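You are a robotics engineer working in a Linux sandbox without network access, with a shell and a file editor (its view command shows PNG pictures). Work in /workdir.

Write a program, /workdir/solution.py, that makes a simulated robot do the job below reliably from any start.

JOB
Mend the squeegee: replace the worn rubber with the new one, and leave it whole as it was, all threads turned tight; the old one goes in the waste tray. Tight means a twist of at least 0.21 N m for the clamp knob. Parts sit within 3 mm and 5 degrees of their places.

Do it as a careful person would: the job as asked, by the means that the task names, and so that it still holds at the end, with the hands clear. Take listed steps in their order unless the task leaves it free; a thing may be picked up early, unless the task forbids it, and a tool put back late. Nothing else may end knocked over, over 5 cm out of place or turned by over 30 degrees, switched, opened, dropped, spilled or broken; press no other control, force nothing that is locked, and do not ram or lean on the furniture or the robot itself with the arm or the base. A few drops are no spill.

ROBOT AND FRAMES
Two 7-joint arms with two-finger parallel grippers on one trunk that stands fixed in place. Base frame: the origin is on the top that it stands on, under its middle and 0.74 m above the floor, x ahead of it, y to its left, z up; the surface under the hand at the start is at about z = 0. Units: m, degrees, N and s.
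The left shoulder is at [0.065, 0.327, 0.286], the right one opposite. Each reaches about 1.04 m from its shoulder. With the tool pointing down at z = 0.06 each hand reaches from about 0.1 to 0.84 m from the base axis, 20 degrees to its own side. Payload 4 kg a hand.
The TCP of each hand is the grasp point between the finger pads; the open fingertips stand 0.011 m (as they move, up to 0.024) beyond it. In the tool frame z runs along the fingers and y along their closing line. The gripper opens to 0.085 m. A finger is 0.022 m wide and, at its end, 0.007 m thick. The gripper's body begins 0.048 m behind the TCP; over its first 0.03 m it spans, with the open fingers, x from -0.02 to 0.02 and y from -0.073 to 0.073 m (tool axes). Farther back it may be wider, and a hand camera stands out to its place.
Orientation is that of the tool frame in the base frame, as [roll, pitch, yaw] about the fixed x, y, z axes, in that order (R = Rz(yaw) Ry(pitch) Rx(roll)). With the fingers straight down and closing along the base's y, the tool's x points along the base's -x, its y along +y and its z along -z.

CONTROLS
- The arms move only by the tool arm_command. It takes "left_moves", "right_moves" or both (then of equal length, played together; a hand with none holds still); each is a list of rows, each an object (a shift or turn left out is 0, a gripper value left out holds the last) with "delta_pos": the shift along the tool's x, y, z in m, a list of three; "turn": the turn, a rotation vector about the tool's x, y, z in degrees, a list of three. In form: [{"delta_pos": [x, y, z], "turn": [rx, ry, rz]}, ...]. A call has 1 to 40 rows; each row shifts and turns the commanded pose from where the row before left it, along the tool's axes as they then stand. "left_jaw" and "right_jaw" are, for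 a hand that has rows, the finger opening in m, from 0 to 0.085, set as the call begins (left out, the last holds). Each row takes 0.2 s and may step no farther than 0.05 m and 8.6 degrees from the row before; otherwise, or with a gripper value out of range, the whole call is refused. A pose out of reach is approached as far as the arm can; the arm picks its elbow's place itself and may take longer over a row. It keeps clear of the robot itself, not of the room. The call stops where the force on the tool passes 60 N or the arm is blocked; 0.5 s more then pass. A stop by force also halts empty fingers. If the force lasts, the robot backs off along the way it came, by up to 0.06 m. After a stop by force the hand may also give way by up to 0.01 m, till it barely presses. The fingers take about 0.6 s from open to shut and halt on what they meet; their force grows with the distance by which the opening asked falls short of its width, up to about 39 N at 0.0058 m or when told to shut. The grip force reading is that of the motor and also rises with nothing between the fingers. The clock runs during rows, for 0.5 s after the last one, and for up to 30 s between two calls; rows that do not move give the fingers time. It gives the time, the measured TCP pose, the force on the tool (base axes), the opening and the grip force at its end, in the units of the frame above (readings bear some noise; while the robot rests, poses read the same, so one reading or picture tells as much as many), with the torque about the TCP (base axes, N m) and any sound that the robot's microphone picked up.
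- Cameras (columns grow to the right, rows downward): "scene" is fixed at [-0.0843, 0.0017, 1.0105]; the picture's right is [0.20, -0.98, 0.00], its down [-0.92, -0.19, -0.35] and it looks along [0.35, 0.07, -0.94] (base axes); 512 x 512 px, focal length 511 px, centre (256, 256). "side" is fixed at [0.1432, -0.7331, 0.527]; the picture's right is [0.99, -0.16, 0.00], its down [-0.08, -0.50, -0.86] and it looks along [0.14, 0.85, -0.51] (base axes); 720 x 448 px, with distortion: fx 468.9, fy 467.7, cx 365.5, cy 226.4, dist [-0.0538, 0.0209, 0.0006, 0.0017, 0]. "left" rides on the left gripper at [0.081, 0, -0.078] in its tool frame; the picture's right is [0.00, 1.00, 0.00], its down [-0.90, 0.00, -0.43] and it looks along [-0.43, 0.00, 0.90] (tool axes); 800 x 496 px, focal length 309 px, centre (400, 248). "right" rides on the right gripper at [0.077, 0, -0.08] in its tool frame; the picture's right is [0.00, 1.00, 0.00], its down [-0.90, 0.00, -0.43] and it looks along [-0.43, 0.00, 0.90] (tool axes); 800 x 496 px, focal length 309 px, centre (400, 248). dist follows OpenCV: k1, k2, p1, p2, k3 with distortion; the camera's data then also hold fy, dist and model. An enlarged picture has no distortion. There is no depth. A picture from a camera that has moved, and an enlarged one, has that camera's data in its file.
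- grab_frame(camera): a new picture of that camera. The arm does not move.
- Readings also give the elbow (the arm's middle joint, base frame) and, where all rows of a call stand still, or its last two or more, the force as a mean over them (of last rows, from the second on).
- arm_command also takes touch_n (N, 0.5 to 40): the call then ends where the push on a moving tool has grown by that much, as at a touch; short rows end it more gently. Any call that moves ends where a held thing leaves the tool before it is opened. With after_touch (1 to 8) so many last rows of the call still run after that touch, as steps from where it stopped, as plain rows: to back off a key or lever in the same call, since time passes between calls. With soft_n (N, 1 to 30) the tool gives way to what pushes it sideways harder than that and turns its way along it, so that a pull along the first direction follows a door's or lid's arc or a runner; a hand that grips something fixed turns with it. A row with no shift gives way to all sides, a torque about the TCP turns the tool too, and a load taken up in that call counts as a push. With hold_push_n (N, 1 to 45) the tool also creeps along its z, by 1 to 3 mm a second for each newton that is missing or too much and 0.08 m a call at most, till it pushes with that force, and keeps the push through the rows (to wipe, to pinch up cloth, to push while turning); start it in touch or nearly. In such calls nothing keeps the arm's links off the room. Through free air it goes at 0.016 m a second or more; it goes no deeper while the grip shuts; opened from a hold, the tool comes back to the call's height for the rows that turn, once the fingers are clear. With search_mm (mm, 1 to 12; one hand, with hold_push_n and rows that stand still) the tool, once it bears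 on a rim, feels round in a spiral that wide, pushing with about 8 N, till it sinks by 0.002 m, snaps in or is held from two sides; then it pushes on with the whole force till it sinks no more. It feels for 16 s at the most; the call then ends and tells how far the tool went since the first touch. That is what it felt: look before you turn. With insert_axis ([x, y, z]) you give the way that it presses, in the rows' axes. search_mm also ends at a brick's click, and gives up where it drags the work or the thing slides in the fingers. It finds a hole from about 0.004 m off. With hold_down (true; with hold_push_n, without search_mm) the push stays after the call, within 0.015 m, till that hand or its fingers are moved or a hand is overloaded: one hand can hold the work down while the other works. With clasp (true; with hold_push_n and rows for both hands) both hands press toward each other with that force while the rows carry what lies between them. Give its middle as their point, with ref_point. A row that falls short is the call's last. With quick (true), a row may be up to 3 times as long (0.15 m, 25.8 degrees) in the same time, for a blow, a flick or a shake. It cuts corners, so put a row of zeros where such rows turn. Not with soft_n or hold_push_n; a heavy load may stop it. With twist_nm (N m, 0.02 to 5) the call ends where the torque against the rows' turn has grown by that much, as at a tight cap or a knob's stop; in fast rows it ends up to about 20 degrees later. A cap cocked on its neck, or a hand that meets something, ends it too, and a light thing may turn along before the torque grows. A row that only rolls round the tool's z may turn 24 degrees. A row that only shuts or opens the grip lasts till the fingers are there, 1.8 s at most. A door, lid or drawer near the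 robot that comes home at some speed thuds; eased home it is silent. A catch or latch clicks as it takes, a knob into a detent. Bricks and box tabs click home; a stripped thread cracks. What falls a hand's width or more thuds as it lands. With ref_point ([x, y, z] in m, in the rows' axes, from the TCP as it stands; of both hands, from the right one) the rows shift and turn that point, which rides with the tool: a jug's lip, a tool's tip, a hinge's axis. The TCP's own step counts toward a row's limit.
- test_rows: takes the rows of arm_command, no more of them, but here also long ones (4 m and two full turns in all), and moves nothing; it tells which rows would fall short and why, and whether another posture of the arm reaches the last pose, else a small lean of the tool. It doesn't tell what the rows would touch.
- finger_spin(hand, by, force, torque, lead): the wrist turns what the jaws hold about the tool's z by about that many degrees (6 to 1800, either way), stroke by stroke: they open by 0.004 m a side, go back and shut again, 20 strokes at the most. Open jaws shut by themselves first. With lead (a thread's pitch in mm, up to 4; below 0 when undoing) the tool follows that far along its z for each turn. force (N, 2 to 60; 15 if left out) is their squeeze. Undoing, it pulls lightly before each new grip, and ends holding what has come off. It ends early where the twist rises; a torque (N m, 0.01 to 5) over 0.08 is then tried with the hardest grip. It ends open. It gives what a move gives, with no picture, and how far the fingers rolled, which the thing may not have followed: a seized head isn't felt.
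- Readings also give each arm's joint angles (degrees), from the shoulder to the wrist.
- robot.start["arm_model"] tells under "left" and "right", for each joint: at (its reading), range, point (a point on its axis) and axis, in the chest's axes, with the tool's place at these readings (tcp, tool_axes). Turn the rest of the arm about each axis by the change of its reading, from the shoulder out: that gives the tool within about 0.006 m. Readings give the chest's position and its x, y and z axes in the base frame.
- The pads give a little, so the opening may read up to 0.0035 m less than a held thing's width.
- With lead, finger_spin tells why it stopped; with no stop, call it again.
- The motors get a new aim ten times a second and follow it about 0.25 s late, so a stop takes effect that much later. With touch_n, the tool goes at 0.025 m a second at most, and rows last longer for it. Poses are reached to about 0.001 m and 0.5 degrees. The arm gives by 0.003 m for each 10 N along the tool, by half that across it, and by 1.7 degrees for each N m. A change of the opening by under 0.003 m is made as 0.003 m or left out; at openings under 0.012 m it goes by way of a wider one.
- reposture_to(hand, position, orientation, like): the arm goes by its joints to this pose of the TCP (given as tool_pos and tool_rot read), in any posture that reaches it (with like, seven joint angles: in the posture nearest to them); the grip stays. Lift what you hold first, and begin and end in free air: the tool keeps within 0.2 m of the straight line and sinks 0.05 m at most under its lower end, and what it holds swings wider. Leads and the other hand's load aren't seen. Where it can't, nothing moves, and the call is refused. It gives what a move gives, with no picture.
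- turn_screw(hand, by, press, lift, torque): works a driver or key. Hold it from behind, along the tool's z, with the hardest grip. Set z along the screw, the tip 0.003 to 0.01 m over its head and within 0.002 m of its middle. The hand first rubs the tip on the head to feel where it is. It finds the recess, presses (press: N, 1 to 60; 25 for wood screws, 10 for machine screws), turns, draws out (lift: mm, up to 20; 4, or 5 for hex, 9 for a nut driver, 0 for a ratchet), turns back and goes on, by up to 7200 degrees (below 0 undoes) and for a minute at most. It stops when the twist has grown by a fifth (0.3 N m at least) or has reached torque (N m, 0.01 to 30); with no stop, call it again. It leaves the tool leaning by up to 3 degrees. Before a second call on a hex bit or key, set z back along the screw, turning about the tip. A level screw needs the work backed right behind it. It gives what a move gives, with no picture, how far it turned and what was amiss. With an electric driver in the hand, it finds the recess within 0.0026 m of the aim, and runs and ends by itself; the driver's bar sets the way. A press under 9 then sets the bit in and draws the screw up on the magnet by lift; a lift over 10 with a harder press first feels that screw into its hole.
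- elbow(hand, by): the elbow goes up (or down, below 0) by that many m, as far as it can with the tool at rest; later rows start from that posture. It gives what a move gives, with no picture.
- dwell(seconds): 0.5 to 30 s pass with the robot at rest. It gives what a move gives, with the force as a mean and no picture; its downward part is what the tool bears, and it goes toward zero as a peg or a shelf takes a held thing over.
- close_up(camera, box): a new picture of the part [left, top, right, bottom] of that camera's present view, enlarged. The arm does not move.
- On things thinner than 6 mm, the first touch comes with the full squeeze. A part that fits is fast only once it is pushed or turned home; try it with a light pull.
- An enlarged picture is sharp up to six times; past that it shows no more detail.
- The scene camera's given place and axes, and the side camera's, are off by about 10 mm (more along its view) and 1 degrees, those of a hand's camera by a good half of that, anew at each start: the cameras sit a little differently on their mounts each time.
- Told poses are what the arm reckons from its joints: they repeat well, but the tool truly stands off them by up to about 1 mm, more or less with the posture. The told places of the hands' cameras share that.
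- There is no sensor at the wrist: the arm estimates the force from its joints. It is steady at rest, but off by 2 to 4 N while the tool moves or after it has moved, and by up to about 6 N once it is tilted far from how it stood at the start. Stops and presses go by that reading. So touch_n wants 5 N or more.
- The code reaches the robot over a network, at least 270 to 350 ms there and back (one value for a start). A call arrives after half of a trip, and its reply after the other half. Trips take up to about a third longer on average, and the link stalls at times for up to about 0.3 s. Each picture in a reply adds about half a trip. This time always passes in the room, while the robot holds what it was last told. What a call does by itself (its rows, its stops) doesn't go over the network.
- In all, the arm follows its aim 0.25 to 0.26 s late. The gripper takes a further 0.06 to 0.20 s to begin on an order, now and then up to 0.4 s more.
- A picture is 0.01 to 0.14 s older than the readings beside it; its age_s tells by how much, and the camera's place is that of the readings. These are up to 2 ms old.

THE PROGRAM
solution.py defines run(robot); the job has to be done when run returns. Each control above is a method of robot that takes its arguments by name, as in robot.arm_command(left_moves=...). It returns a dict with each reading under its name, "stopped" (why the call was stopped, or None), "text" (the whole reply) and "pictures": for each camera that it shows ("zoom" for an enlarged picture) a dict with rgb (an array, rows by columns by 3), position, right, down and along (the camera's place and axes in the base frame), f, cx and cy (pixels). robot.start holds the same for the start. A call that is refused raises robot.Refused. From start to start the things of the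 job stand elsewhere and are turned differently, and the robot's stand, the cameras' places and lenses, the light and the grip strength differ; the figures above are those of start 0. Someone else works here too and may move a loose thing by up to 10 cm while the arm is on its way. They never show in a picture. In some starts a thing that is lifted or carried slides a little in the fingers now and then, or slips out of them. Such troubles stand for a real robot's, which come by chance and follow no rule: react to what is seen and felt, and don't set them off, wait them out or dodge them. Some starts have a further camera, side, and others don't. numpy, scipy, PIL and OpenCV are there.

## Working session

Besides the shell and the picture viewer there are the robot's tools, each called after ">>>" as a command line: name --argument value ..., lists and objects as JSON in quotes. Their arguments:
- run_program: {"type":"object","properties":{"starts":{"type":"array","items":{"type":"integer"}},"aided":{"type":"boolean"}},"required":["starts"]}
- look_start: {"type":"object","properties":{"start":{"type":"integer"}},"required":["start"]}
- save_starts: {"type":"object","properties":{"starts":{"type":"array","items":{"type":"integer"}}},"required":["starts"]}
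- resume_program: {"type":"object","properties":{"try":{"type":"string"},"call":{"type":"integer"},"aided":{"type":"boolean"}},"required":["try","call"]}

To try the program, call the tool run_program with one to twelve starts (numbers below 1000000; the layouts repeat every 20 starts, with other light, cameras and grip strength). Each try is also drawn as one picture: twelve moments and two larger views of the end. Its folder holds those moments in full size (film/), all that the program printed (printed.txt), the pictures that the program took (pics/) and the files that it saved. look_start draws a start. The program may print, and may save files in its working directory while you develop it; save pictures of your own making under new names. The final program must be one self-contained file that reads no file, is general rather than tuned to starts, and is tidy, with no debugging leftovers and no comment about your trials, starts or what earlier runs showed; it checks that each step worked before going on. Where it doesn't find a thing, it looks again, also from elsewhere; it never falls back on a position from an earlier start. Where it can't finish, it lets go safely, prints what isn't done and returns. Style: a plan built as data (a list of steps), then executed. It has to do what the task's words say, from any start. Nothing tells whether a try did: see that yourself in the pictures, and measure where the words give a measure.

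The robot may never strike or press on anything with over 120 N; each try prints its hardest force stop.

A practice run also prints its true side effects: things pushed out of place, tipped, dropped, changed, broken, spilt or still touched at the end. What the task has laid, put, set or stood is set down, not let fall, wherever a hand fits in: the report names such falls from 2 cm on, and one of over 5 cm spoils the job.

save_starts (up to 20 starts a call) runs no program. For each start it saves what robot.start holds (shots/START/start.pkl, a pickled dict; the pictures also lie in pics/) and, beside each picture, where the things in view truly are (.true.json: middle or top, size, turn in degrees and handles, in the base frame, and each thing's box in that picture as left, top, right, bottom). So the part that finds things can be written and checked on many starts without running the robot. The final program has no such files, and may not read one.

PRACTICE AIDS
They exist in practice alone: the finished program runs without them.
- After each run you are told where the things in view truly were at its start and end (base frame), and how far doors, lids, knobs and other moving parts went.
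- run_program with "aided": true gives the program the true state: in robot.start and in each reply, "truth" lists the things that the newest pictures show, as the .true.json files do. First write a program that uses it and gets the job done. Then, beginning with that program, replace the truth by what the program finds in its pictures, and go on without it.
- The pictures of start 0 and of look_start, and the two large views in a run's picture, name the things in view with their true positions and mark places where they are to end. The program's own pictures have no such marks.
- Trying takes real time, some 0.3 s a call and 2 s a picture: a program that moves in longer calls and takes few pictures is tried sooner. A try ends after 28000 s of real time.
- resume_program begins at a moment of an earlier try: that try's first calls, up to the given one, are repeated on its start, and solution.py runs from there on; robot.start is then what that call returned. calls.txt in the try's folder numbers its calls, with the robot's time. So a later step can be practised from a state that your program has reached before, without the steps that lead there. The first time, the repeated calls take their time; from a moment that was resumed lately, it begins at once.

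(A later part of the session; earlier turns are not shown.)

```bash
cd /workdir && cat src/d_job.py
```

```text
# ------------------------------------------------------------------------------------ handling

HOVER, LOOK_Z, CLEARANCE = 0.055, 0.18, 0.01
HIGHEST_COST = 50
NUDGES = 0.0015 * np.array([(0, 0), (0, 0), (1, 0), (-1, 0), (0, 1), (0, -1)])

# A way to hold a part: the tool's tilt as it takes it and as it puts it down, and the grip.
Hold = namedtuple("Hold", "cost tilt last_tilt grip")
Transfer = namedtuple("Transfer", "cost hand hold take put goal")


class Part:
    """A loose slab: where it was last seen and, while it is held, where it sits in the tool.

    It is askew unless it is known to lie flat, with its top at one of its usual levels.
    """

    def __init__(self, shape, grips=(), seats=()):
        self.name, self.shape, self.grips, self.seats = shape.name, shape, grips, seats
        self.place = self.grip = self.in_tool = None
        self.askew = False
        self.body = np.array(list(product(np.linspace(-0.5, 0.5, int(shape.length / 0.012) + 2) * shape.length,
                                          np.linspace(-0.5, 0.5, 5) * shape.width, (0, -shape.thickness))))

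    def levels(self):
        return self.shape.thickness, *self.seats

    def level_of(self, place):
        """The usual level at which it lies flat if it is at this place, or None."""
        level = min(self.levels(), key=lambda level: abs(level - place.p[2]))
        highest = place.points(self.body)[:, 2].max()
        return level if level - 0.006 < place.p[2] and highest < level + 0.0035 + self.shape.fray / 2 else None

    def boxes(self):
        points = self.place.points(self.body)
        top = Place(at(points.mean(axis=0), points[:, 2].max()), self.place.yaw)
        block = [Box(top.backed(BLOCK.thickness), BLOCK.length, BLOCK.width)] if self.shape is BAR else []
        return [Box(top, self.shape.length, self.shape.width)] + block

    def holds(self, on_bench):
        """The ways to hold it."""
        grips = self.grips if on_bench else self.grips[:1]
        return [Hold(tilt / 9 + 2 * rank, tilt, tilt, grip) for tilt in (0, 10, 20, 28, 35) for rank, grip in enumerate(grips)]

    def yaws(self, place, hold):
        return wrap(place.yaw, 180) + np.arange(-360, 361, 180)

    def grasp(self, place, yaw, hold):
        """The tool's pose that takes it at a place."""
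        place, lean = place.headed(yaw), np.radians(hold.tilt)
        rise = fingertip(hold.grip.width) * np.cos(lean) + 0.011 * np.sin(lean) - hold.grip.depth
        return place._replace(p=place.point(-hold.grip.aside, 0, rise), pitch=place.pitch + hold.tilt)

    def aim(self, pose, goal):
        """The tool's pose, near this one, that brings it to a goal as it sits in the fingers."""
        return goal.headed(pose.yaw + self.in_tool.yaw).carrying(self.in_tool.inverse())

    def is_in(self, hand):
        return abs(hand.opening - self.grip.width) < 0.005

    def lies_at(self, goal):
        turn = wrap(self.place.yaw - goal.yaw, 360 if self.shape is BAR else 180)
        return not self.askew and np.linalg.norm(self.place.p - goal.p) < 0.003 and abs(turn) < 3


class Knob(Part):
    """A clamp knob. If it has tumbled, its pitch tells how far: 90 is on its side and 180 on its head."""

    def __init__(self, name, stud_x):
        super().__init__(KNOB)
        self.name, self.stud_x = name, stud_x
        self.wound = THREAD_ANGLE

    def top_on_stud(self):
        return np.interp(self.wound, (0, THREAD_ANGLE), (KNOB_LOOSE_TOP, KNOB_TOP))

    def wind(self, angle):
        self.wound = np.clip(self.wound + angle, 0, THREAD_ANGLE)
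        self.place = Place(at(self.place.p, self.top_on_stud()), 0.0)

    def levels(self):
        return KNOB.thickness, self.top_on_stud()

    def holds(self, on_bench):
        """A tumbled knob is rolled over on its way, as far as the hand can safely tilt."""
        if not self.place.pitch:
            return [Hold(tilt / 6, tilt, tilt, KNOB_GRIP) for tilt in ((0, 20, 35) if on_bench else (0,))]
        roll = min(self.place.pitch, 90)
        tilts = [(tilt, min(tilt + roll, 47)) for tilt in (-25, -15, -5)]
        return [Hold((roll - high + low) / 7 - low / 15, *pair, KNOB_GRIP)
                for low, high in tilts for pair in ((low, high), (high, low))]

    def yaws(self, place, hold):
        if place.pitch % 180:
            return wrap(place.yaw + 180 * (hold.last_tilt > hold.tilt)) + np.arange(-360, 361, 360)
        return np.arange(-400, 401, 20)

    def grasp(self, place, yaw, hold):
        yaw = place.headed(yaw).yaw if place.pitch % 180 else yaw
        beyond = 0.003 if hold.tilt else KNOB_GRIP.depth - KNOB_HEAD / 2
        return Place(place.point(0, 0, -KNOB_HEAD / 2), yaw, hold.tilt).backed(fingertip(KNOB_GRIP.width) - beyond)

    def aim(self, pose, goal):
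        return pose.shifted(goal.point(0, 0, -KNOB_HEAD / 2) - pose.carrying(self.in_tool).point(0, 0, -KNOB_HEAD / 2))

    def lies_at(self, goal):
        return not self.askew and np.linalg.norm(self.place.p - goal.p) < 0.0045


class Bench:
    """Two hands and what they know of the things on the bench: finding, reaching and carrying."""

    def __init__(self, robot):
        self.robot = robot
        self.both = [Hand(robot, "right"), Hand(robot, "left")]
        self.hands, self.hand, self.held = [], None, None
        self.chosen, self.setbacks, self.blocked = None, [], []
        self.holder = self.rest = self.scene = None
        self.scene_error = np.zeros(3)
        self.knobs = [Knob("first knob", -STUD_X), Knob("second knob", STUD_X)]
        self.bar = Part(BAR, BAR_GRIPS, [BAR_TOP])
        self.worn = Part(WORN_RUBBER, RUBBER_GRIPS, [SLOT_TOP, TRAY_FLOOR + WORN_RUBBER.thickness])
        self.new = Part(NEW_RUBBER, RUBBER_GRIPS, [SLOT_TOP, REST.thickness + NEW_RUBBER.thickness])
        self.tray = Part(TRAY)

    def on_holder(self, x, y, z):
        return Place(self.holder.point(x, y, z), self.holder.yaw)

    def on_stud(self, knob, z=None):
        return self.on_holder(knob.stud_x, STUD_Y, z or knob.top_on_stud())

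    def boxes(self, but):
        """All that stands on the bench but for one part."""
        boxes = [Box(self.on_holder(x, y, top), *size) for x, y, top, *size in FIXTURE_BOXES] + [self.rest, *STAND]
        return boxes + [box for part in (*self.knobs, self.bar, self.worn, self.new, self.tray)
                        if part is not but for box in part.boxes()]

    @property
    def fixture(self):
        return Box(self.on_holder(0, FIXTURE_Y, 0), FIXTURE.length, FIXTURE.width)

    def on_fixture(self, place):
        return self.fixture.gap(place.p) == 0

    # Choosing

    def retire(self):
        """Take the working hand out of the way."""
        if self.hand:
            self.hand.retire(self.hand.side * 75)
        self.hand = None

    def use(self, hand):
        if hand is not self.hand:
            self.retire()
        self.hand = hand

    def effort(self, transfer):
        """What a transfer costs, with a change of hands and with its likeness to those that went wrong."""
        likeness = sum(max(1 - transfer.take.angle_to(other.take) / 70, 0) for other in self.setbacks
                       if other.hand is transfer.hand and apart(other.take.p, transfer.take.p) < 0.025)
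        return transfer.cost + 1.5 * (transfer.hand is not self.hand) + 2 * likeness

    def choose(self, transfers, sweeps=(0, 0)):
        """Take up the easiest transfer whose poses its arm confirms; a sweep is a stroke at one of them."""
        ranked = sorted((t for t in transfers if t.cost < HIGHEST_COST), key=self.effort)
        for hand in dict.fromkeys(t.hand for t in ranked):
            self.use(hand)
            options = [t for t in ranked if t.hand is hand]
            while options:
                take, put = options[0].take, options[0].put
                taking = [take.backed(HOVER), take, take.turned(sweeps[0])]
                putting = [taking[-1].raised(TRAVEL_Z), put.raised(TRAVEL_Z), put, put.turned(sweeps[1]), put.backed(HOVER)]
                if hand.can_reach(*taking, *putting):
                    self.chosen = options[0]
                    return self.chosen
                bad = put if hand.can_reach(*taking) else take
                options = [t for t in options if t.take is not bad and t.put is not bad]
        if not self.held:
            self.retire()
        raise OutOfReach("no hand reaches there")

    def intrusion(self, pose):
        """How far the hand reaches in behind the fixture, towards the leaflet that stands there."""
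        x, y, z = self.holder.local(pose.points(GRIPPER)).T
        return np.max(y[(np.abs(x) < 0.2) & (z < 0.28)] - 0.085, initial=0)

    def catches_tray(self, grip, pose):
        """Whether the fingers would come down on the tray's wall or shut on it."""
        swept = np.vstack([finger_corners(grip, opening) for opening in np.linspace(grip.width - 0.014, grip.opening, 5)])
        x, y, z = self.tray.place.local(pose.points(np.vstack([swept * [share, 1, 1] for share in (1, 0.35)]))).T
        outside = np.maximum(np.abs(x) - TRAY.length / 2, np.abs(y) - TRAY.width / 2)
        return np.any((z < 0.001) & (np.abs(outside + TRAY_WALL / 2) < TRAY_WALL / 2 + 0.0025))

    def crowding(self, grip, pose, boxes):
        """How near a grasp comes to other things."""
        if headroom(pose.points(GRIPPER), boxes, 0.008).min() < 0.004 or self.catches_tray(grip, pose):
            return np.inf
        cramped = headroom(pose.points(finger_corners(grip, grip.opening)), boxes, 0.003).min() < 0
        return (self.intrusion(pose) / 0.01) ** 2 + 6 * cramped

    def stances(self, hand, part, place, hold, sweep=0):
        """The grasps of a part at a place, as (cost, pose)."""
        found, boxes = [], self.boxes(part)
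        for yaw in part.yaws(place, hold):
            pose = part.grasp(place, yaw, hold)
            poses = [pose.turned(angle) for angle in {0, sweep / 2, sweep}]
            strain = max(hand.strain(each) for each in poses + [pose.shifted(0.1 * UP)])
            if np.isfinite(strain):
                found.append((strain + max(self.crowding(hold.grip, each, boxes) for each in poses), pose))
        return found

    def transfers(self, part, start, goals, sweeps=(0, 0)):
        """The ways to take a part from a place to one of the goals, given as (cost, place)."""
        on_bench = not any(self.on_fixture(place) for place in [start] + [goal for _, goal in goals])
        for hand, hold in product(self.hands, part.holds(on_bench)):
            takes = self.stances(hand, part, start, hold, sweeps[0])
            for goal_cost, goal in goals if takes else ():
                puts = self.stances(hand, part, goal, hold._replace(tilt=hold.last_tilt), sweeps[1])
                for (first, take), (second, put) in product(takes, puts):
                    turn = put.yaw - take.yaw - sweeps[0]
                    if part.shape is not BAR or abs(wrap(turn - goal.yaw + start.yaw)) < 90:
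                        way = hold.cost + abs(turn) / 60 + abs(take.yaw - hand.pose.yaw) / 400
                        yield Transfer(goal_cost + first + second + way, hand, hold, take, put, goal)

    def plan_transfer(self, part, goals, sweeps=(0, 0)):
        """Choose the hand, the grasp and one of the goals."""
        return self.choose(self.transfers(part, part.place, goals, sweeps), sweeps)

    def stopovers(self, part, goal, sweeps):
        """Other spots than where a part lies, each with the cost of going on from there to a goal."""
        spots = self.free_spots(part, 9) + [(8, self.rest.place.backed(NEW_RUBBER.thickness))] * (part is self.new)
        return [(cost + min([20] + [way.cost for way in self.transfers(part, spot, [(0, goal)], sweeps)]), spot)
                for cost, spot in spots if apart(spot.p, part.place.p) > 0.035]

    def free_spots(self, part, count=5):
        """Clear places on the bench before and beside the fixture, as (cost, place), the best first."""
        taken, feet = self.boxes(part), [at(hand.shoulder, 0) for hand in self.both]
        # The bench is known to lie between the things that stand on it, and behind them under the leaflet.
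        corners = np.vstack([box.corners for box in (self.fixture, self.rest, *self.tray.boxes())])
        ground = ConvexHull(np.vstack([corners, corners + 0.1 * self.holder.axes[:, 1], *feet])[:, :2]).equations
        taken += self.blocked + [Box(Place(foot, 0), 0.14, 0.14) for foot in feet]
        if part.shape is KNOB and self.on_fixture(self.bar.place):
            # Leave the bar its spot and the rubbers their ways.
            taken += [Box(spot, BAR.length, BAR.width) for _, spot in self.free_spots(self.bar, 1)]
            slot = self.holder.point(0, SLOT_Y)
            taken += [Box(Place((slot + end) / 2, heading(end - slot)), apart(slot, end), NEW_RUBBER.width)
                      for end in (self.tray.place.p, self.new.place.p)]

        centres = lattice(self.on_holder(0, -0.15, 0), 0.42, 0.19, 0.01).reshape(-1, 3)
        points = centres[:, None] + Place(np.zeros(3), self.holder.yaw).points(part.body[::2])
        room = np.min([box.gap(points).min(axis=1) for box in taken], axis=0)
        colours = np.log(self.scene.sample(points + self.scene_error) + 4)
        colours -= np.median(colours[room > 0], axis=(0, 1))
        clutter = ((np.ptp(colours, axis=-1) > 0.25) | (np.abs(colours[..., 1]) > 0.6)).mean(axis=1)
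        elbow_room = np.min([np.linalg.norm(centres - foot, axis=1) for foot in [*feet, np.zeros(3)]], axis=0)
        costs = (np.linalg.norm(centres - self.holder.p, axis=1) / 0.15 + np.linalg.norm(centres - part.place.p, axis=1) / 0.15
                 + 3 * clutter + (np.maximum(0.04 - room, 0) / 0.02) ** 2 + (np.maximum(0.17 - elbow_room, 0) / 0.03) ** 2
                 + 3 * (self.holder.local(centres)[:, 1] > -0.04))
        costs[(centres[:, :2] @ ground[:, :2].T + ground[:, 2]).max(axis=1) > 0] = np.inf
        costs[room < (0.022 if part.shape is KNOB else 0.012)] = np.inf

        spots = []
        while np.isfinite(costs.min()) and len(spots) < count:
            best = centres[costs.argmin()]
            spots.append((costs.min(), Place(at(best, part.shape.thickness), self.holder.yaw)))
            costs[np.linalg.norm(centres - best, axis=1) < 0.045] = np.inf
        return spots

    # Finding

    def look_at_scene(self):
        self.scene = View(self.robot.grab_frame(camera="scene")["pictures"]["scene"])
        return self.scene

    def overviews(self):
        """Views of the bench: of the whole scene, again with the hands aside, and from each hand high over it."""
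        yield self.look_at_scene()
        for hand in self.both:
            hand.retire(0)
        yield self.look_at_scene()
        for hand, ahead in product(self.both, (0.3, 0.5)):
            hand.move(Place(np.array([ahead, 0, PERCH_Z]), 0.0))
            view = hand.look()
            hand.retire(0)
            yield view

    def stations(self, point, distance):
        """Bring a hand over a point, facing one way after another, upright and then tilted; yield it each time."""
        for tilt, hand in product((0, 33), sorted(self.hands, key=lambda hand: hand is not self.hand)):
            poses = [Place(at(point, 0), self.holder.yaw + turn, tilt).backed(distance) for turn in range(-450, 451, 90)]
            for pose in sorted(poses, key=lambda pose: abs(pose.yaw - hand.pose.yaw)):
                if hand.strain(pose) < 5 and self.intrusion(pose) < 0.01:
                    self.use(hand)
                    if hand.can_reach(pose):
                        hand.travel(pose, 0.085)
                        yield hand

    def wide_views(self, near):
        """Views from over a point, of the whole scene and from before the fixture."""
        yield from (hand.look() for hand in islice(self.stations(near, 0.22), 3))
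        self.retire()
        yield self.look_at_scene()
        yield from (hand.look() for hand in islice(self.stations(self.holder.point(0, -0.1), 0.22), 6))

    def leads(self, part, view, last, reach):
        """The rough places near its last one at which a wide view may show a part, the likeliest first."""
        if part.shape is KNOB:
            near = at(last.p, KNOB.thickness)
            kinds = find_rings(view, near, min(reach, 0.16)), find_lumps([view], near, reach, [KNOB.thickness])
            found = [Place(top, 0.0) for tops in kinds for top in sorted(tops, key=lambda top: apart(top, near))]
            found = [place for place in found if not self.is_other_knob(part, view, place.p)]
            raised = [Place(view.relevel(place.p, KNOB_TOP), 0.0) for place in found]
            found = [high if self.on_fixture(high) else low for low, high in zip(found, raised)]
        else:
            found = sorted((place.headed(last.yaw) for place in rough_slabs(view, part.shape, last.p[2])),
                           key=lambda place: apart(place.p, last.p))
        return [place.shifted(-self.scene_error * (view is self.scene)) for place in found if apart(place.p, last.p) < reach]

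    def spot(self, part, view, reach):
        """Note a part's rough place if a wide view shows it; returns whether it does."""
        for lead in self.leads(part, view, part.place, reach):
            part.place, part.askew = lead, True
            return True
        return False

    def search(self, part, reach=0.25):
        """Find a part, looking from one place after another and then closely at whatever may be it."""
        last, followed = part.place, []
        for view in self.wide_views(last.p):
            for lead in self.leads(part, view, last, reach):
                if all(apart(lead.p, other.p) > 0.02 for other in followed):
                    followed.append(lead)
                    part.place, part.askew = lead, True
                    if any(self.sight(part) for _ in islice(self.stations(lead.p, 0.12 if part.shape is KNOB else LOOK_Z), 3)):
                        return
                    part.place = last
        raise Trouble(f"the {part.name} was not found")

    def is_other_knob(self, knob, view, point):
        """Whether a point lies in the line of sight to the other knob."""
        return any(apart(view.relevel(other.place.p, point[2]), point) < 0.018 for other in self.knobs if other is not knob)

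    def side_view(self, *around):
        """A second view from a little to one side, if possible away from the back of the fixture."""
        hand, pose = self.hand, self.hand.pose
        aside = np.copysign(0.05, -pose.axes[:, 1] @ self.holder.axes[:, 1]) * at(pose.axes[:, 1], 0)
        for shift in (aside, -aside, 0.045 * unit(pose.yaw), -0.045 * unit(pose.yaw)):
            there = pose.shifted(shift + 0.01 * UP)
            if hand.can_reach(pose, there):
                hand.move(there, rests=2)
                view = hand.look(*around)
                hand.move(pose)
                return view
        raise Trouble(f"the {hand.name} hand has no room for a second look")

    def sight_knob(self, knob):
        """One view confirms a knob's place; if it has changed, a second one tells how it lies."""
        last = knob.place
        view = self.hand.look(last.p, 0.06)
        if knob.askew or not any(apart(ring, last.p) < 0.002 for ring in find_rings(view, last.p, 0.003)):
            found = find_knobs([view, self.side_view(last.p, 0.06)], last.p, 0.045)
            found = [place for place in found if not self.is_other_knob(knob, view, place.p)]
            if not found:
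                return False
            knob.place = min(found, key=lambda place: apart(place.p, last.p))
            head = knob.place.point(0, 0, -KNOB_HEAD / 2)
            if apart(head, self.on_stud(knob).p) < 0.005:
                knob.place = Place(head, 0.0).backed(KNOB_HEAD / 2)
        knob.askew = True
        for level in knob.levels():
            if not knob.place.pitch and abs(knob.place.p[2] - level) < 0.0035:
                for ring in find_rings(view, view.relevel(knob.place.p, level), 0.003)[:1]:
                    knob.place, knob.askew = Place(ring, 0.0), False
        return True

    def sight_slab(self, part):
        """One view will do for a slab that lies flat; if it seems not to, a second one decides."""
        view = self.hand.look()
        place = find_slab(view, part.shape, part.place)
        if place is None:
            return self.spot(part, view, 0.15)
        if part.level_of(place) is None:
            place = fit_slab([view, self.side_view()], part.shape, place, FREE) or place
        level = part.level_of(place)
        part.place, part.askew = Place(view.relevel(place.p, level), place.yaw) if level else place, not level
        if part.shape is BAR:
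            part.place = bar_heading(view, part.place)
        return True

    def sight(self, part):
        """Note the exact place of a part under the hand; returns whether it was seen."""
        return self.sight_knob(part) if part.shape is KNOB else self.sight_slab(part)

    def locate(self, part):
        """Bring a part's place up to date; it is a trouble if it lies far from where it was."""
        last, seen = part.place, self.sight(part)
        if not seen:
            self.search(part)
        if not seen or apart(part.place.p, last.p) > 0.035 or abs(part.place.slope - last.slope) > 35:
            raise Trouble(f"the {part.name} does not lie as expected")

    def measure_holder(self, yaw):
        """Bring the squeegee's frame up to date, from the tips of its bare studs."""
        hand, tips = self.hand, []
        for knob in self.knobs:
            guess = self.on_stud(knob, STUD_TOP).p
            # One viewpoint serves for both, but a dull tip shows better from straight above.
            for point in (self.holder.point(0, STUD_Y) + 0.045 * unit(yaw), guess + 0.07 * unit(yaw), guess):
                pose = Place(at(point, LOOK_Z), yaw)
                if hand.can_reach(pose):
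                    hand.travel(pose, 0.085)
                    tip = find_stud(hand.look(guess, 0.012), guess)
                    if tip is not None:
                        tips.append(tip)
                        break
        if len(tips) == 2 and abs(apart(*tips) - 2 * STUD_X) < 0.0015:
            self.holder = holder_from(tips)

    # Taking, carrying and putting down

    def approach(self, part, transfer):
        """Open the fingers round a part, going by what the hand sees on its way."""
        hand, pose, part.grip = self.hand, transfer.take, transfer.hold.grip
        for _ in range(4):
            hand.travel(pose.backed(HOVER), part.grip.opening)
            self.locate(part)
            last, pose = pose, part.grasp(part.place, pose.yaw, transfer.hold)
            if not np.isfinite(self.crowding(part.grip, pose, self.boxes(part))):
                raise Trouble(f"there is no room for the hand at the {part.name}")
            if pose.near(last, 0.006, 5):
                break
        if part.askew:
            # Its height is less sure, so feel for what it lies on. The fingers lengthen as they shut.
            growth = fingertip(part.grip.width) - fingertip(part.grip.opening)
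            hand.move(pose.backed(0.04))
            hand.lower(pose.backed(-0.003 - growth), 8, 0.004)
            hand.move(hand.pose.backed(0.001 + growth))
        else:
            hand.move(pose.backed(0.02), rests=2)
            if hand.lower(pose, 12, 0.005) > 0.003:
                raise Trouble(f"the fingers met something over the {part.name}")

    def seize(self, part):
        self.hand.set_jaw(0.0)
        if not part.is_in(self.hand) or self.hand.opening > part.grip.width + 0.0022:
            part.askew = True
            raise Trouble(f"the fingers have no proper hold on the {part.name}")
        part.in_tool = self.hand.pose.inverse().carrying(part.place)
        if part.shape is not KNOB:
            part.in_tool = part.in_tool._replace(roll=0.0)
        self.held = part
        self.see_in_hand(part, hanging=False)

    def see_in_hand(self, part, hanging=True):
        """Measure anew where a held part sits in the fingers, in which it may have slid."""
        hand = self.hand
        if not part.is_in(hand):
            raise Trouble(f"the {part.name} has slipped out")
        last, place = hand.pose.carrying(part.in_tool), None
        if part.shape is not KNOB:
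            squeezed = part.shape if part.shape is BAR else part.shape._replace(width=hand.opening - 0.0005)
            place = fit_slab([hand.look()], squeezed, last, HELD)
        elif abs(hand.pose.pitch) < 3 and last.slope < 10:
            view = hand.look(last.p, 0.025)
            for ring in find_rings(view, last.p, 0.012)[:1]:
                # One view can't tell a knob that has sunk from one that is nearer the camera.
                eye, x = hand.pose.local(view.eye)[0], hand.pose.local(ring)[0]
                stretch = max((part.in_tool.p[0] - eye) / (x - eye), 1) if hanging else 1
                place = last._replace(p=view.eye + (ring - view.eye) * stretch)
        if place and np.linalg.norm(place.p - last.p) < 0.02:
            part.in_tool = hand.pose.inverse().carrying(place)

    def carry(self, part, put):
        """Lift a held part and take it over to a pose, low over what lies on the way."""
        hand, boxes = self.hand, self.boxes(part)
        way = [hand.pose] + hand.pose.way_to(put, 0.015, 6)
        load = np.vstack([part.in_tool.points(part.body), finger_corners(part.grip, part.grip.width + 0.006), GRIPPER])
        heights = np.array([pose.p[2] + CLEARANCE - headroom(pose.points(load), boxes, 0.01).min() for pose in way])
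        heights = np.minimum(np.maximum.accumulate(heights), np.maximum.accumulate(heights[::-1])[::-1])
        steps = np.arange(len(way))
        heights = (heights - 0.012 * np.abs(steps - steps[:, None])).max(axis=1)
        way = [pose._replace(p=at(pose.p, z)) for pose, z in zip(way, heights)]
        hand.move(way[0], step=0.008)
        hand.move(*way[1:], step=0.03)

    def set_down(self, part, put, goal):
        """Lower a held part till it bears; returns how far over its goal that was."""
        self.see_in_hand(part)
        pose = part.aim(put, goal)
        self.hand.settle(pose.raised(max(self.hand.pose.p[2], pose.p[2] + 0.005)))
        return self.hand.lower(pose.shifted(-0.004 * UP), 5, 0.002) - 0.004

    def insert(self, part, put, goal):
        """Set a held part into a seat that it only just fits, feeling round for it if it bears early."""
        hand, height = self.hand, self.hand.pose.p[2]
        for x, y in NUDGES:
            if self.set_down(part, put, goal._replace(p=goal.point(x, y))) > 0.002:
                hand.play([STILL] * 3, hold_push_n=8, search_mm=3)
            if hand.pose.carrying(part.in_tool).p[2] < goal.p[2] + 0.0025:
                return
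            hand.move(hand.pose.raised(height), step=0.006)
        raise Trouble(f"the {part.name} did not go into its seat")

    def release(self, part, goal):
        """Open the fingers, draw back and see where the part lies."""
        place = self.hand.pose.carrying(part.in_tool)
        part.place, part.askew = Place(at(place.p, goal.p[2]), place.yaw), False
        self.hand.set_jaw(part.grip.opening)
        self.held = None
        self.hand.move(self.hand.pose.backed(HOVER), step=0.02)
        self.locate(part)

    def lay(self, part, put, goal):
        """Carry a held part to a goal and leave it there."""
        self.carry(part, part.aim(put, goal))
        if self.set_down(part, put, goal) > 0.012:
            self.blocked.append(Box(goal, part.shape.length, part.shape.width))
            raise Trouble(f"something is in the way of the {part.name}")
        self.release(part, goal)

    def put_aside(self, part):
        """Lay a held part on a free spot, in whatever grasp it is held."""
        hand, pose = self.hand, self.hand.pose
        part.place = pose.carrying(part.in_tool)
        puts = [(cost, part.aim(pose, spot), spot) for cost, spot in self.free_spots(part)]
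        transfer = self.choose([Transfer(cost + hand.strain(put), hand, None, pose, put, spot) for cost, put, spot in puts])
        self.lay(part, transfer.put, transfer.goal)

    def let_go(self):
        """After a trouble: set down what is held, open the fingers, rise and see what has become of it."""
        self.setbacks += [self.chosen] if self.chosen else []
        self.chosen = None
        if self.held and self.held.is_in(self.hand):
            try:
                self.put_aside(self.held)
            except Trouble:
                if self.held and self.held.is_in(self.hand):
                    self.hand.lower(self.hand.pose._replace(p=at(self.hand.pose.p, 0.02)), 5, 0.003)
        hand, part, self.held = self.hand, self.held, None
        if part:
            place = hand.pose.carrying(part.in_tool)
            part.place, part.askew = Place(at(place.p, part.shape.thickness), place.yaw), True
        if hand and not hand.perched:
            hand.set_jaw(part.grip.opening if part else min(hand.opening + 0.016, 0.085))
            hand.move(hand.pose.raised(TRAVEL_Z), step=0.02)
        if part and not self.sight(part):
            self.search(part)
```

```bash
cd /workdir && cat src/e_steps.py
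```

```text
# --------------------------------------------------------------------------------------- the job


class Mending(Bench):
    """The steps of the job. Each one checks its result, and may be begun again after a trouble."""

    def find_squeegee(self):
        for hand in self.both:
            hand.move(hand.pose.raised(PERCH_Z))
            attempt(self, hand.straighten)
        self.holder = next(filter(None, map(find_fixture, self.overviews())), None)
        if self.holder is None:
            raise Trouble("the squeegee was not found")
        self.hands = [hand for hand in self.both if self.holder.local(hand.shoulder)[1] < 0.1] or self.both
        for hand in self.both:
            hand.retire(hand.side * 75 if hand in self.hands else 0)
        self.holder = find_fixture(self.look_at_scene()) or self.holder

    def calibrate(self):
        """Find how each hand's camera sits on its mount, by looking at the knobs from several sides."""
        rough, first_seen = self.holder, None
        for hand in sorted(self.hands, key=lambda hand: apart(hand.shoulder, rough.p)):
            self.use(hand)
            yaws = rough.yaw + np.arange(-540, 541, 180)
            first = min(yaws, key=lambda yaw: abs(yaw - hand.bearing(rough.p) - hand.side * 90))
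            sightings = []
            for turn, z, aside in ((0, 0.2, -0.03), (0, 0.11, 0), (90, 0.16, -0.03), (180, 0.11, -0.02), (180, 0.2, 0)):
                pose = Place(self.holder.point(0, aside, z), first + hand.side * turn)
                if not hand.can_reach(pose):
                    continue
                hand.travel(pose)
                knobs = [self.on_stud(knob).p for knob in self.knobs]
                view = hand.look(knobs, 0.045)
                rings = [find_rings(view, knob, 0.045) for knob in knobs]
                sightings += [(view, index, view.pixel(found[0])) for index, found in enumerate(rings) if found]
                if all(rings) and len(sightings) == 2:
                    self.holder = holder_from([found[0] for found in rings])
            if len(sightings) < 6:
                raise Trouble(f"the {hand.name} hand did not see the knobs")
            correction, knobs, miss = solve_mount(sightings, knobs)
            if miss > 0.001 or abs(apart(*knobs) - 2 * STUD_X) > 0.002:
                raise Trouble(f"the views of the {hand.name} hand do not agree")
            # Each arm reckons its place a little differently; the first one sets the frame for both.
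            self.holder = first_seen = first_seen or holder_from(knobs)
            hand.correction, hand.offset = correction, hand.offset + holder_from(knobs).p - self.holder.p

        self.scene_error = (find_fixture(self.scene) or rough).p - self.holder.p
        for knob in self.knobs:
            knob.place = self.on_stud(knob)
        self.bar.place = self.on_holder(0, BAR_Y, BAR_TOP)
        self.worn.place = self.on_holder(0, SLOT_Y, SLOT_TOP)

    def find_supplies(self):
        for part in (self.new, self.tray):
            part.place = self.on_holder(0, -0.1, part.levels()[-1])
            if not self.spot(part, self.scene, 0.6):
                self.search(part, 0.6)
        self.rest = Box(self.new.place.backed(-NEW_RUBBER.thickness), REST.length, REST.width)

    def take_off(self, knob):
        """Undo a knob and lay it aside."""
        if knob.place.pitch or apart(knob.place.p, self.on_stud(knob).p) > 0.004:
            knob.wound = 0
            return self.clear_away(knob)
        transfer = self.plan_transfer(knob, self.free_spots(knob), (STROKE, 0))
        hand = transfer.hand
        self.approach(knob, transfer)
        while knob.wound > 0 and not knob.askew:
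            hand.stroke(STROKE)
            knob.wind(-STROKE)
        # The last strokes pull at the knob, for which it is taken deeper.
        hand.move(hand.pose.backed(-0.004))
        for _ in range(2 * THREAD_ANGLE // STROKE):
            reply = self.robot.finger_spin(hand=hand.name, by=-STROKE, force=30, torque=0.6, lead=-1000 * THREAD_PITCH)
            stopped = hand.read(reply)
            if stopped:
                break
            hand.roll(transfer.take.yaw - hand.pose.yaw, KNOB_GRIP.opening - 0.004)
        if "come off" not in str(stopped) or not knob.is_in(hand):
            raise Trouble(f"the {knob.name} did not come off")
        knob.wound = 0
        knob.place = Place(hand.pose.point(0, 0, KNOB_GRIP.depth - fingertip(KNOB_GRIP.width)), 0.0)
        self.seize(knob)
        self.lay_aside(knob, transfer)

    def clear_away(self, part, spots=None):
        """Take a part up and lay it on a free spot."""
        transfer = self.plan_transfer(part, spots or self.free_spots(part))
        self.approach(part, transfer)
        self.seize(part)
        self.lay_aside(part, transfer)

    def plan_move(self, part, goal, sweeps=(0, 0)):
        """Plan to take a part to a goal; if no hand can do that in one go, first lay it on a free spot."""
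        try:
            return self.plan_transfer(part, [(0, goal)], sweeps)
        except OutOfReach:
            self.clear_away(part, self.stopovers(part, goal, sweeps))
            return self.plan_transfer(part, [(0, goal)], sweeps)

    def lay_aside(self, part, transfer):
        self.lay(part, transfer.put, transfer.goal)
        if part.askew:
            raise Trouble(f"the {part.name} does not lie flat on the bench")

    def worn_is_in_tray(self):
        return self.worn.place.p[2] < 0.022 and self.tray.boxes()[0].gap(self.worn.boxes()[0].corners).max() < 0.003

    def throw_out_worn(self):
        """Lay the worn rubber in the waste tray."""
        level = TRAY_FLOOR + WORN_RUBBER.thickness
        transfer = self.plan_move(self.worn, self.tray.place.backed(level - TRAY.thickness))
        self.hand.travel(transfer.put.raised(LOOK_Z), 0.085)
        self.locate(self.tray)
        if self.worn_is_in_tray():
            return
        self.approach(self.worn, transfer)
        self.seize(self.worn)
        self.lay(self.worn, transfer.put, self.tray.place.backed(level - TRAY.thickness))
        self.hand.move(self.hand.pose.raised(LOOK_Z), jaw=0.085)
        self.locate(self.tray)
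        if not self.worn_is_in_tray():
            raise Trouble("the worn rubber does not lie in the tray")

    def seat(self, part, y, top):
        """Put the new rubber or the bar in its place on the holder."""
        if part.lies_at(self.on_holder(0, y, top)):
            return
        transfer = self.plan_move(part, self.on_holder(0, y, top))
        if part is self.bar and not self.on_fixture(part.place):
            self.measure_holder(transfer.put.yaw)
        goal, planned = self.on_holder(0, y, top), part.place
        self.approach(part, transfer)
        if part.shape is BAR and abs(wrap(part.place.yaw - planned.yaw)) > 90:
            raise Trouble("the clamp bar lies the other way round")
        self.seize(part)
        self.carry(part, part.aim(transfer.put, goal))
        self.insert(part, transfer.put, goal)
        self.release(part, goal)
        if not part.lies_at(goal):
            raise Trouble(f"the {part.name} does not lie in its seat")

    def put_on(self, knob):
        """Set a knob on its stud, down to the start of the thread."""
        if knob.lies_at(self.on_stud(knob)):
            return
        if knob.askew or self.on_fixture(knob.place):
            self.take_off(knob)
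        goal, end = self.on_stud(knob), self.on_stud(knob, STUD_TOP - 0.001).p
        transfer = self.plan_move(knob, goal, (0, -STROKE))
        hand = transfer.hand
        hand.travel(transfer.put.backed(HOVER), KNOB_GRIP.opening)
        seen = find_stud_over_bar(hand.look(end, 0.012), end)
        if seen is not None:
            goal = goal._replace(p=at(seen, KNOB_LOOSE_TOP))
        self.approach(knob, transfer)
        self.seize(knob)
        self.carry(knob, knob.aim(transfer.put, goal))
        if self.set_down(knob, transfer.put, goal) > 0.003:
            hand.play([STILL] * 3, hold_push_n=8, search_mm=3)
            if np.linalg.norm(hand.pose.carrying(knob.in_tool).p - goal.p) > 0.0045:
                raise Trouble(f"the {knob.name} did not go onto its stud")
        self.release(knob, goal)
        if not knob.lies_at(self.on_stud(knob)):
            raise Trouble(f"the {knob.name} does not sit on its stud")

    def turn_tight(self, knob):
        """Run a knob down its thread in quick strokes, then tighten it in small, measured turns."""
        self.put_on(knob)
        transfer = self.plan_transfer(knob, [(0, knob.place)], (-STROKE, 0))
        hand = transfer.hand
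        self.approach(knob, transfer)
        if knob.askew:
            raise Trouble(f"the {knob.name} has not followed its thread")
        while knob.wound < THREAD_ANGLE - STROKE:
            hand.idle_twists.append(hand.stroke(-STROKE))
            knob.wind(STROKE)
        twist = self.tighten(knob)
        hand.set_jaw(KNOB_GRIP.opening)
        hand.move(hand.pose.backed(HOVER), step=0.02)
        self.locate(knob)
        if not knob.lies_at(self.on_stud(knob, KNOB_TOP)):
            raise Trouble(f"the {knob.name} has not come down on the bar")
        print(f"   tight at {twist:.2f} N m")

    def tighten(self, knob):
        """Turn till the twist, averaged over several readings, has risen well over tight; returns that rise."""
        hand = self.hand
        idle, best = np.median(hand.idle_twists), 0.0
        angles, twists = [-60.0] * 8 + [0.0], [idle] * 9
        knob.wind(STROKE)
        for stroke in range(1, 7):
            hand.set_jaw(0.0)
            while angles[-1] < stroke * STROKE:
                # The reading drifts, so it is also compared with that of a little earlier.
                base = max(idle, np.mean([twist for angle, twist in zip(angles, twists) if -70 <= angle - angles[-1] <= -30] or idle))
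                best = max(best, np.mean(twists[-8:]) - base)
                if best > 1.5 * TIGHT_NM or np.mean(twists[-8:]) - idle > 2.3 * TIGHT_NM:
                    return best
                angle = 6.0 if np.mean(twists[-3:]) - base < 0.5 * TIGHT_NM else 1.5
                hand.roll(-angle, rise=-THREAD_PITCH * angle / 360)
                angles.append(angles[-1] + angle)
                twists.append(hand.twist)
            if stroke > 1 and best > 1.3 * TIGHT_NM:
                return best
            hand.roll(STROKE, KNOB_GRIP.opening - 0.004)
        raise Trouble(f"the {knob.name} does not get tight")


Step = namedtuple("Step", "aim action arguments", defaults=((),))
ATTEMPTS = 12


def make_plan(job):
    first, second = job.knobs
    return [
        Step("find the squeegee", job.find_squeegee),
        Step("calibrate the hands' cameras", job.calibrate),
        Step("find the new rubber and the waste tray", job.find_supplies),
        Step("take off the first knob", job.take_off, [first]),
        Step("take off the second knob", job.take_off, [second]),
        Step("lift off the clamp bar", job.clear_away, [job.bar]),
        Step("lay the worn rubber in the waste tray", job.throw_out_worn),
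        Step("lay the new rubber in the holder", job.seat, [job.new, SLOT_Y, SLOT_TOP]),
        Step("put the clamp bar back", job.seat, [job.bar, BAR_Y, BAR_TOP]),
        Step("put the first knob on", job.put_on, [first]),
        Step("turn the first knob tight", job.turn_tight, [first]),
        Step("put the second knob on", job.put_on, [second]),
        Step("turn the second knob tight", job.turn_tight, [second]),
        Step("take the hands clear", job.retire),
    ]


def attempt(job, action, *arguments):
    """Whether an action went through."""
    try:
        action(*arguments)
        return True
    except (Trouble, job.robot.Refused) as trouble:
        print(f"   {trouble}")
        return False


def perform(job, step):
    """Carry out a step, beginning it again after each trouble."""
    for _ in range(ATTEMPTS):
        if attempt(job, step.action, *step.arguments):
            return True
        attempt(job, job.let_go)
    return False


def run(robot):
    job = Mending(robot)
    plan = make_plan(job)
    for index, step in enumerate(plan):
        print(f"{index + 1}. {step.aim}")
        if not perform(job, step):
            attempt(job, job.retire)
            print("Not done: " + "; ".join(rest.aim for rest in plan[index:]))
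            return
    print("The squeegee is mended.")
```

```bash
cd /workdir && python3 -m pyflakes solution.py 2>/dev/null; grep -n "_RESUME\|harness\|truth\|open(" solution.py; cp solution.py dev/clean_v3.py; rm -rf dev/src_v3; cp -r src dev/src_v3
```

```text
(no output)
```

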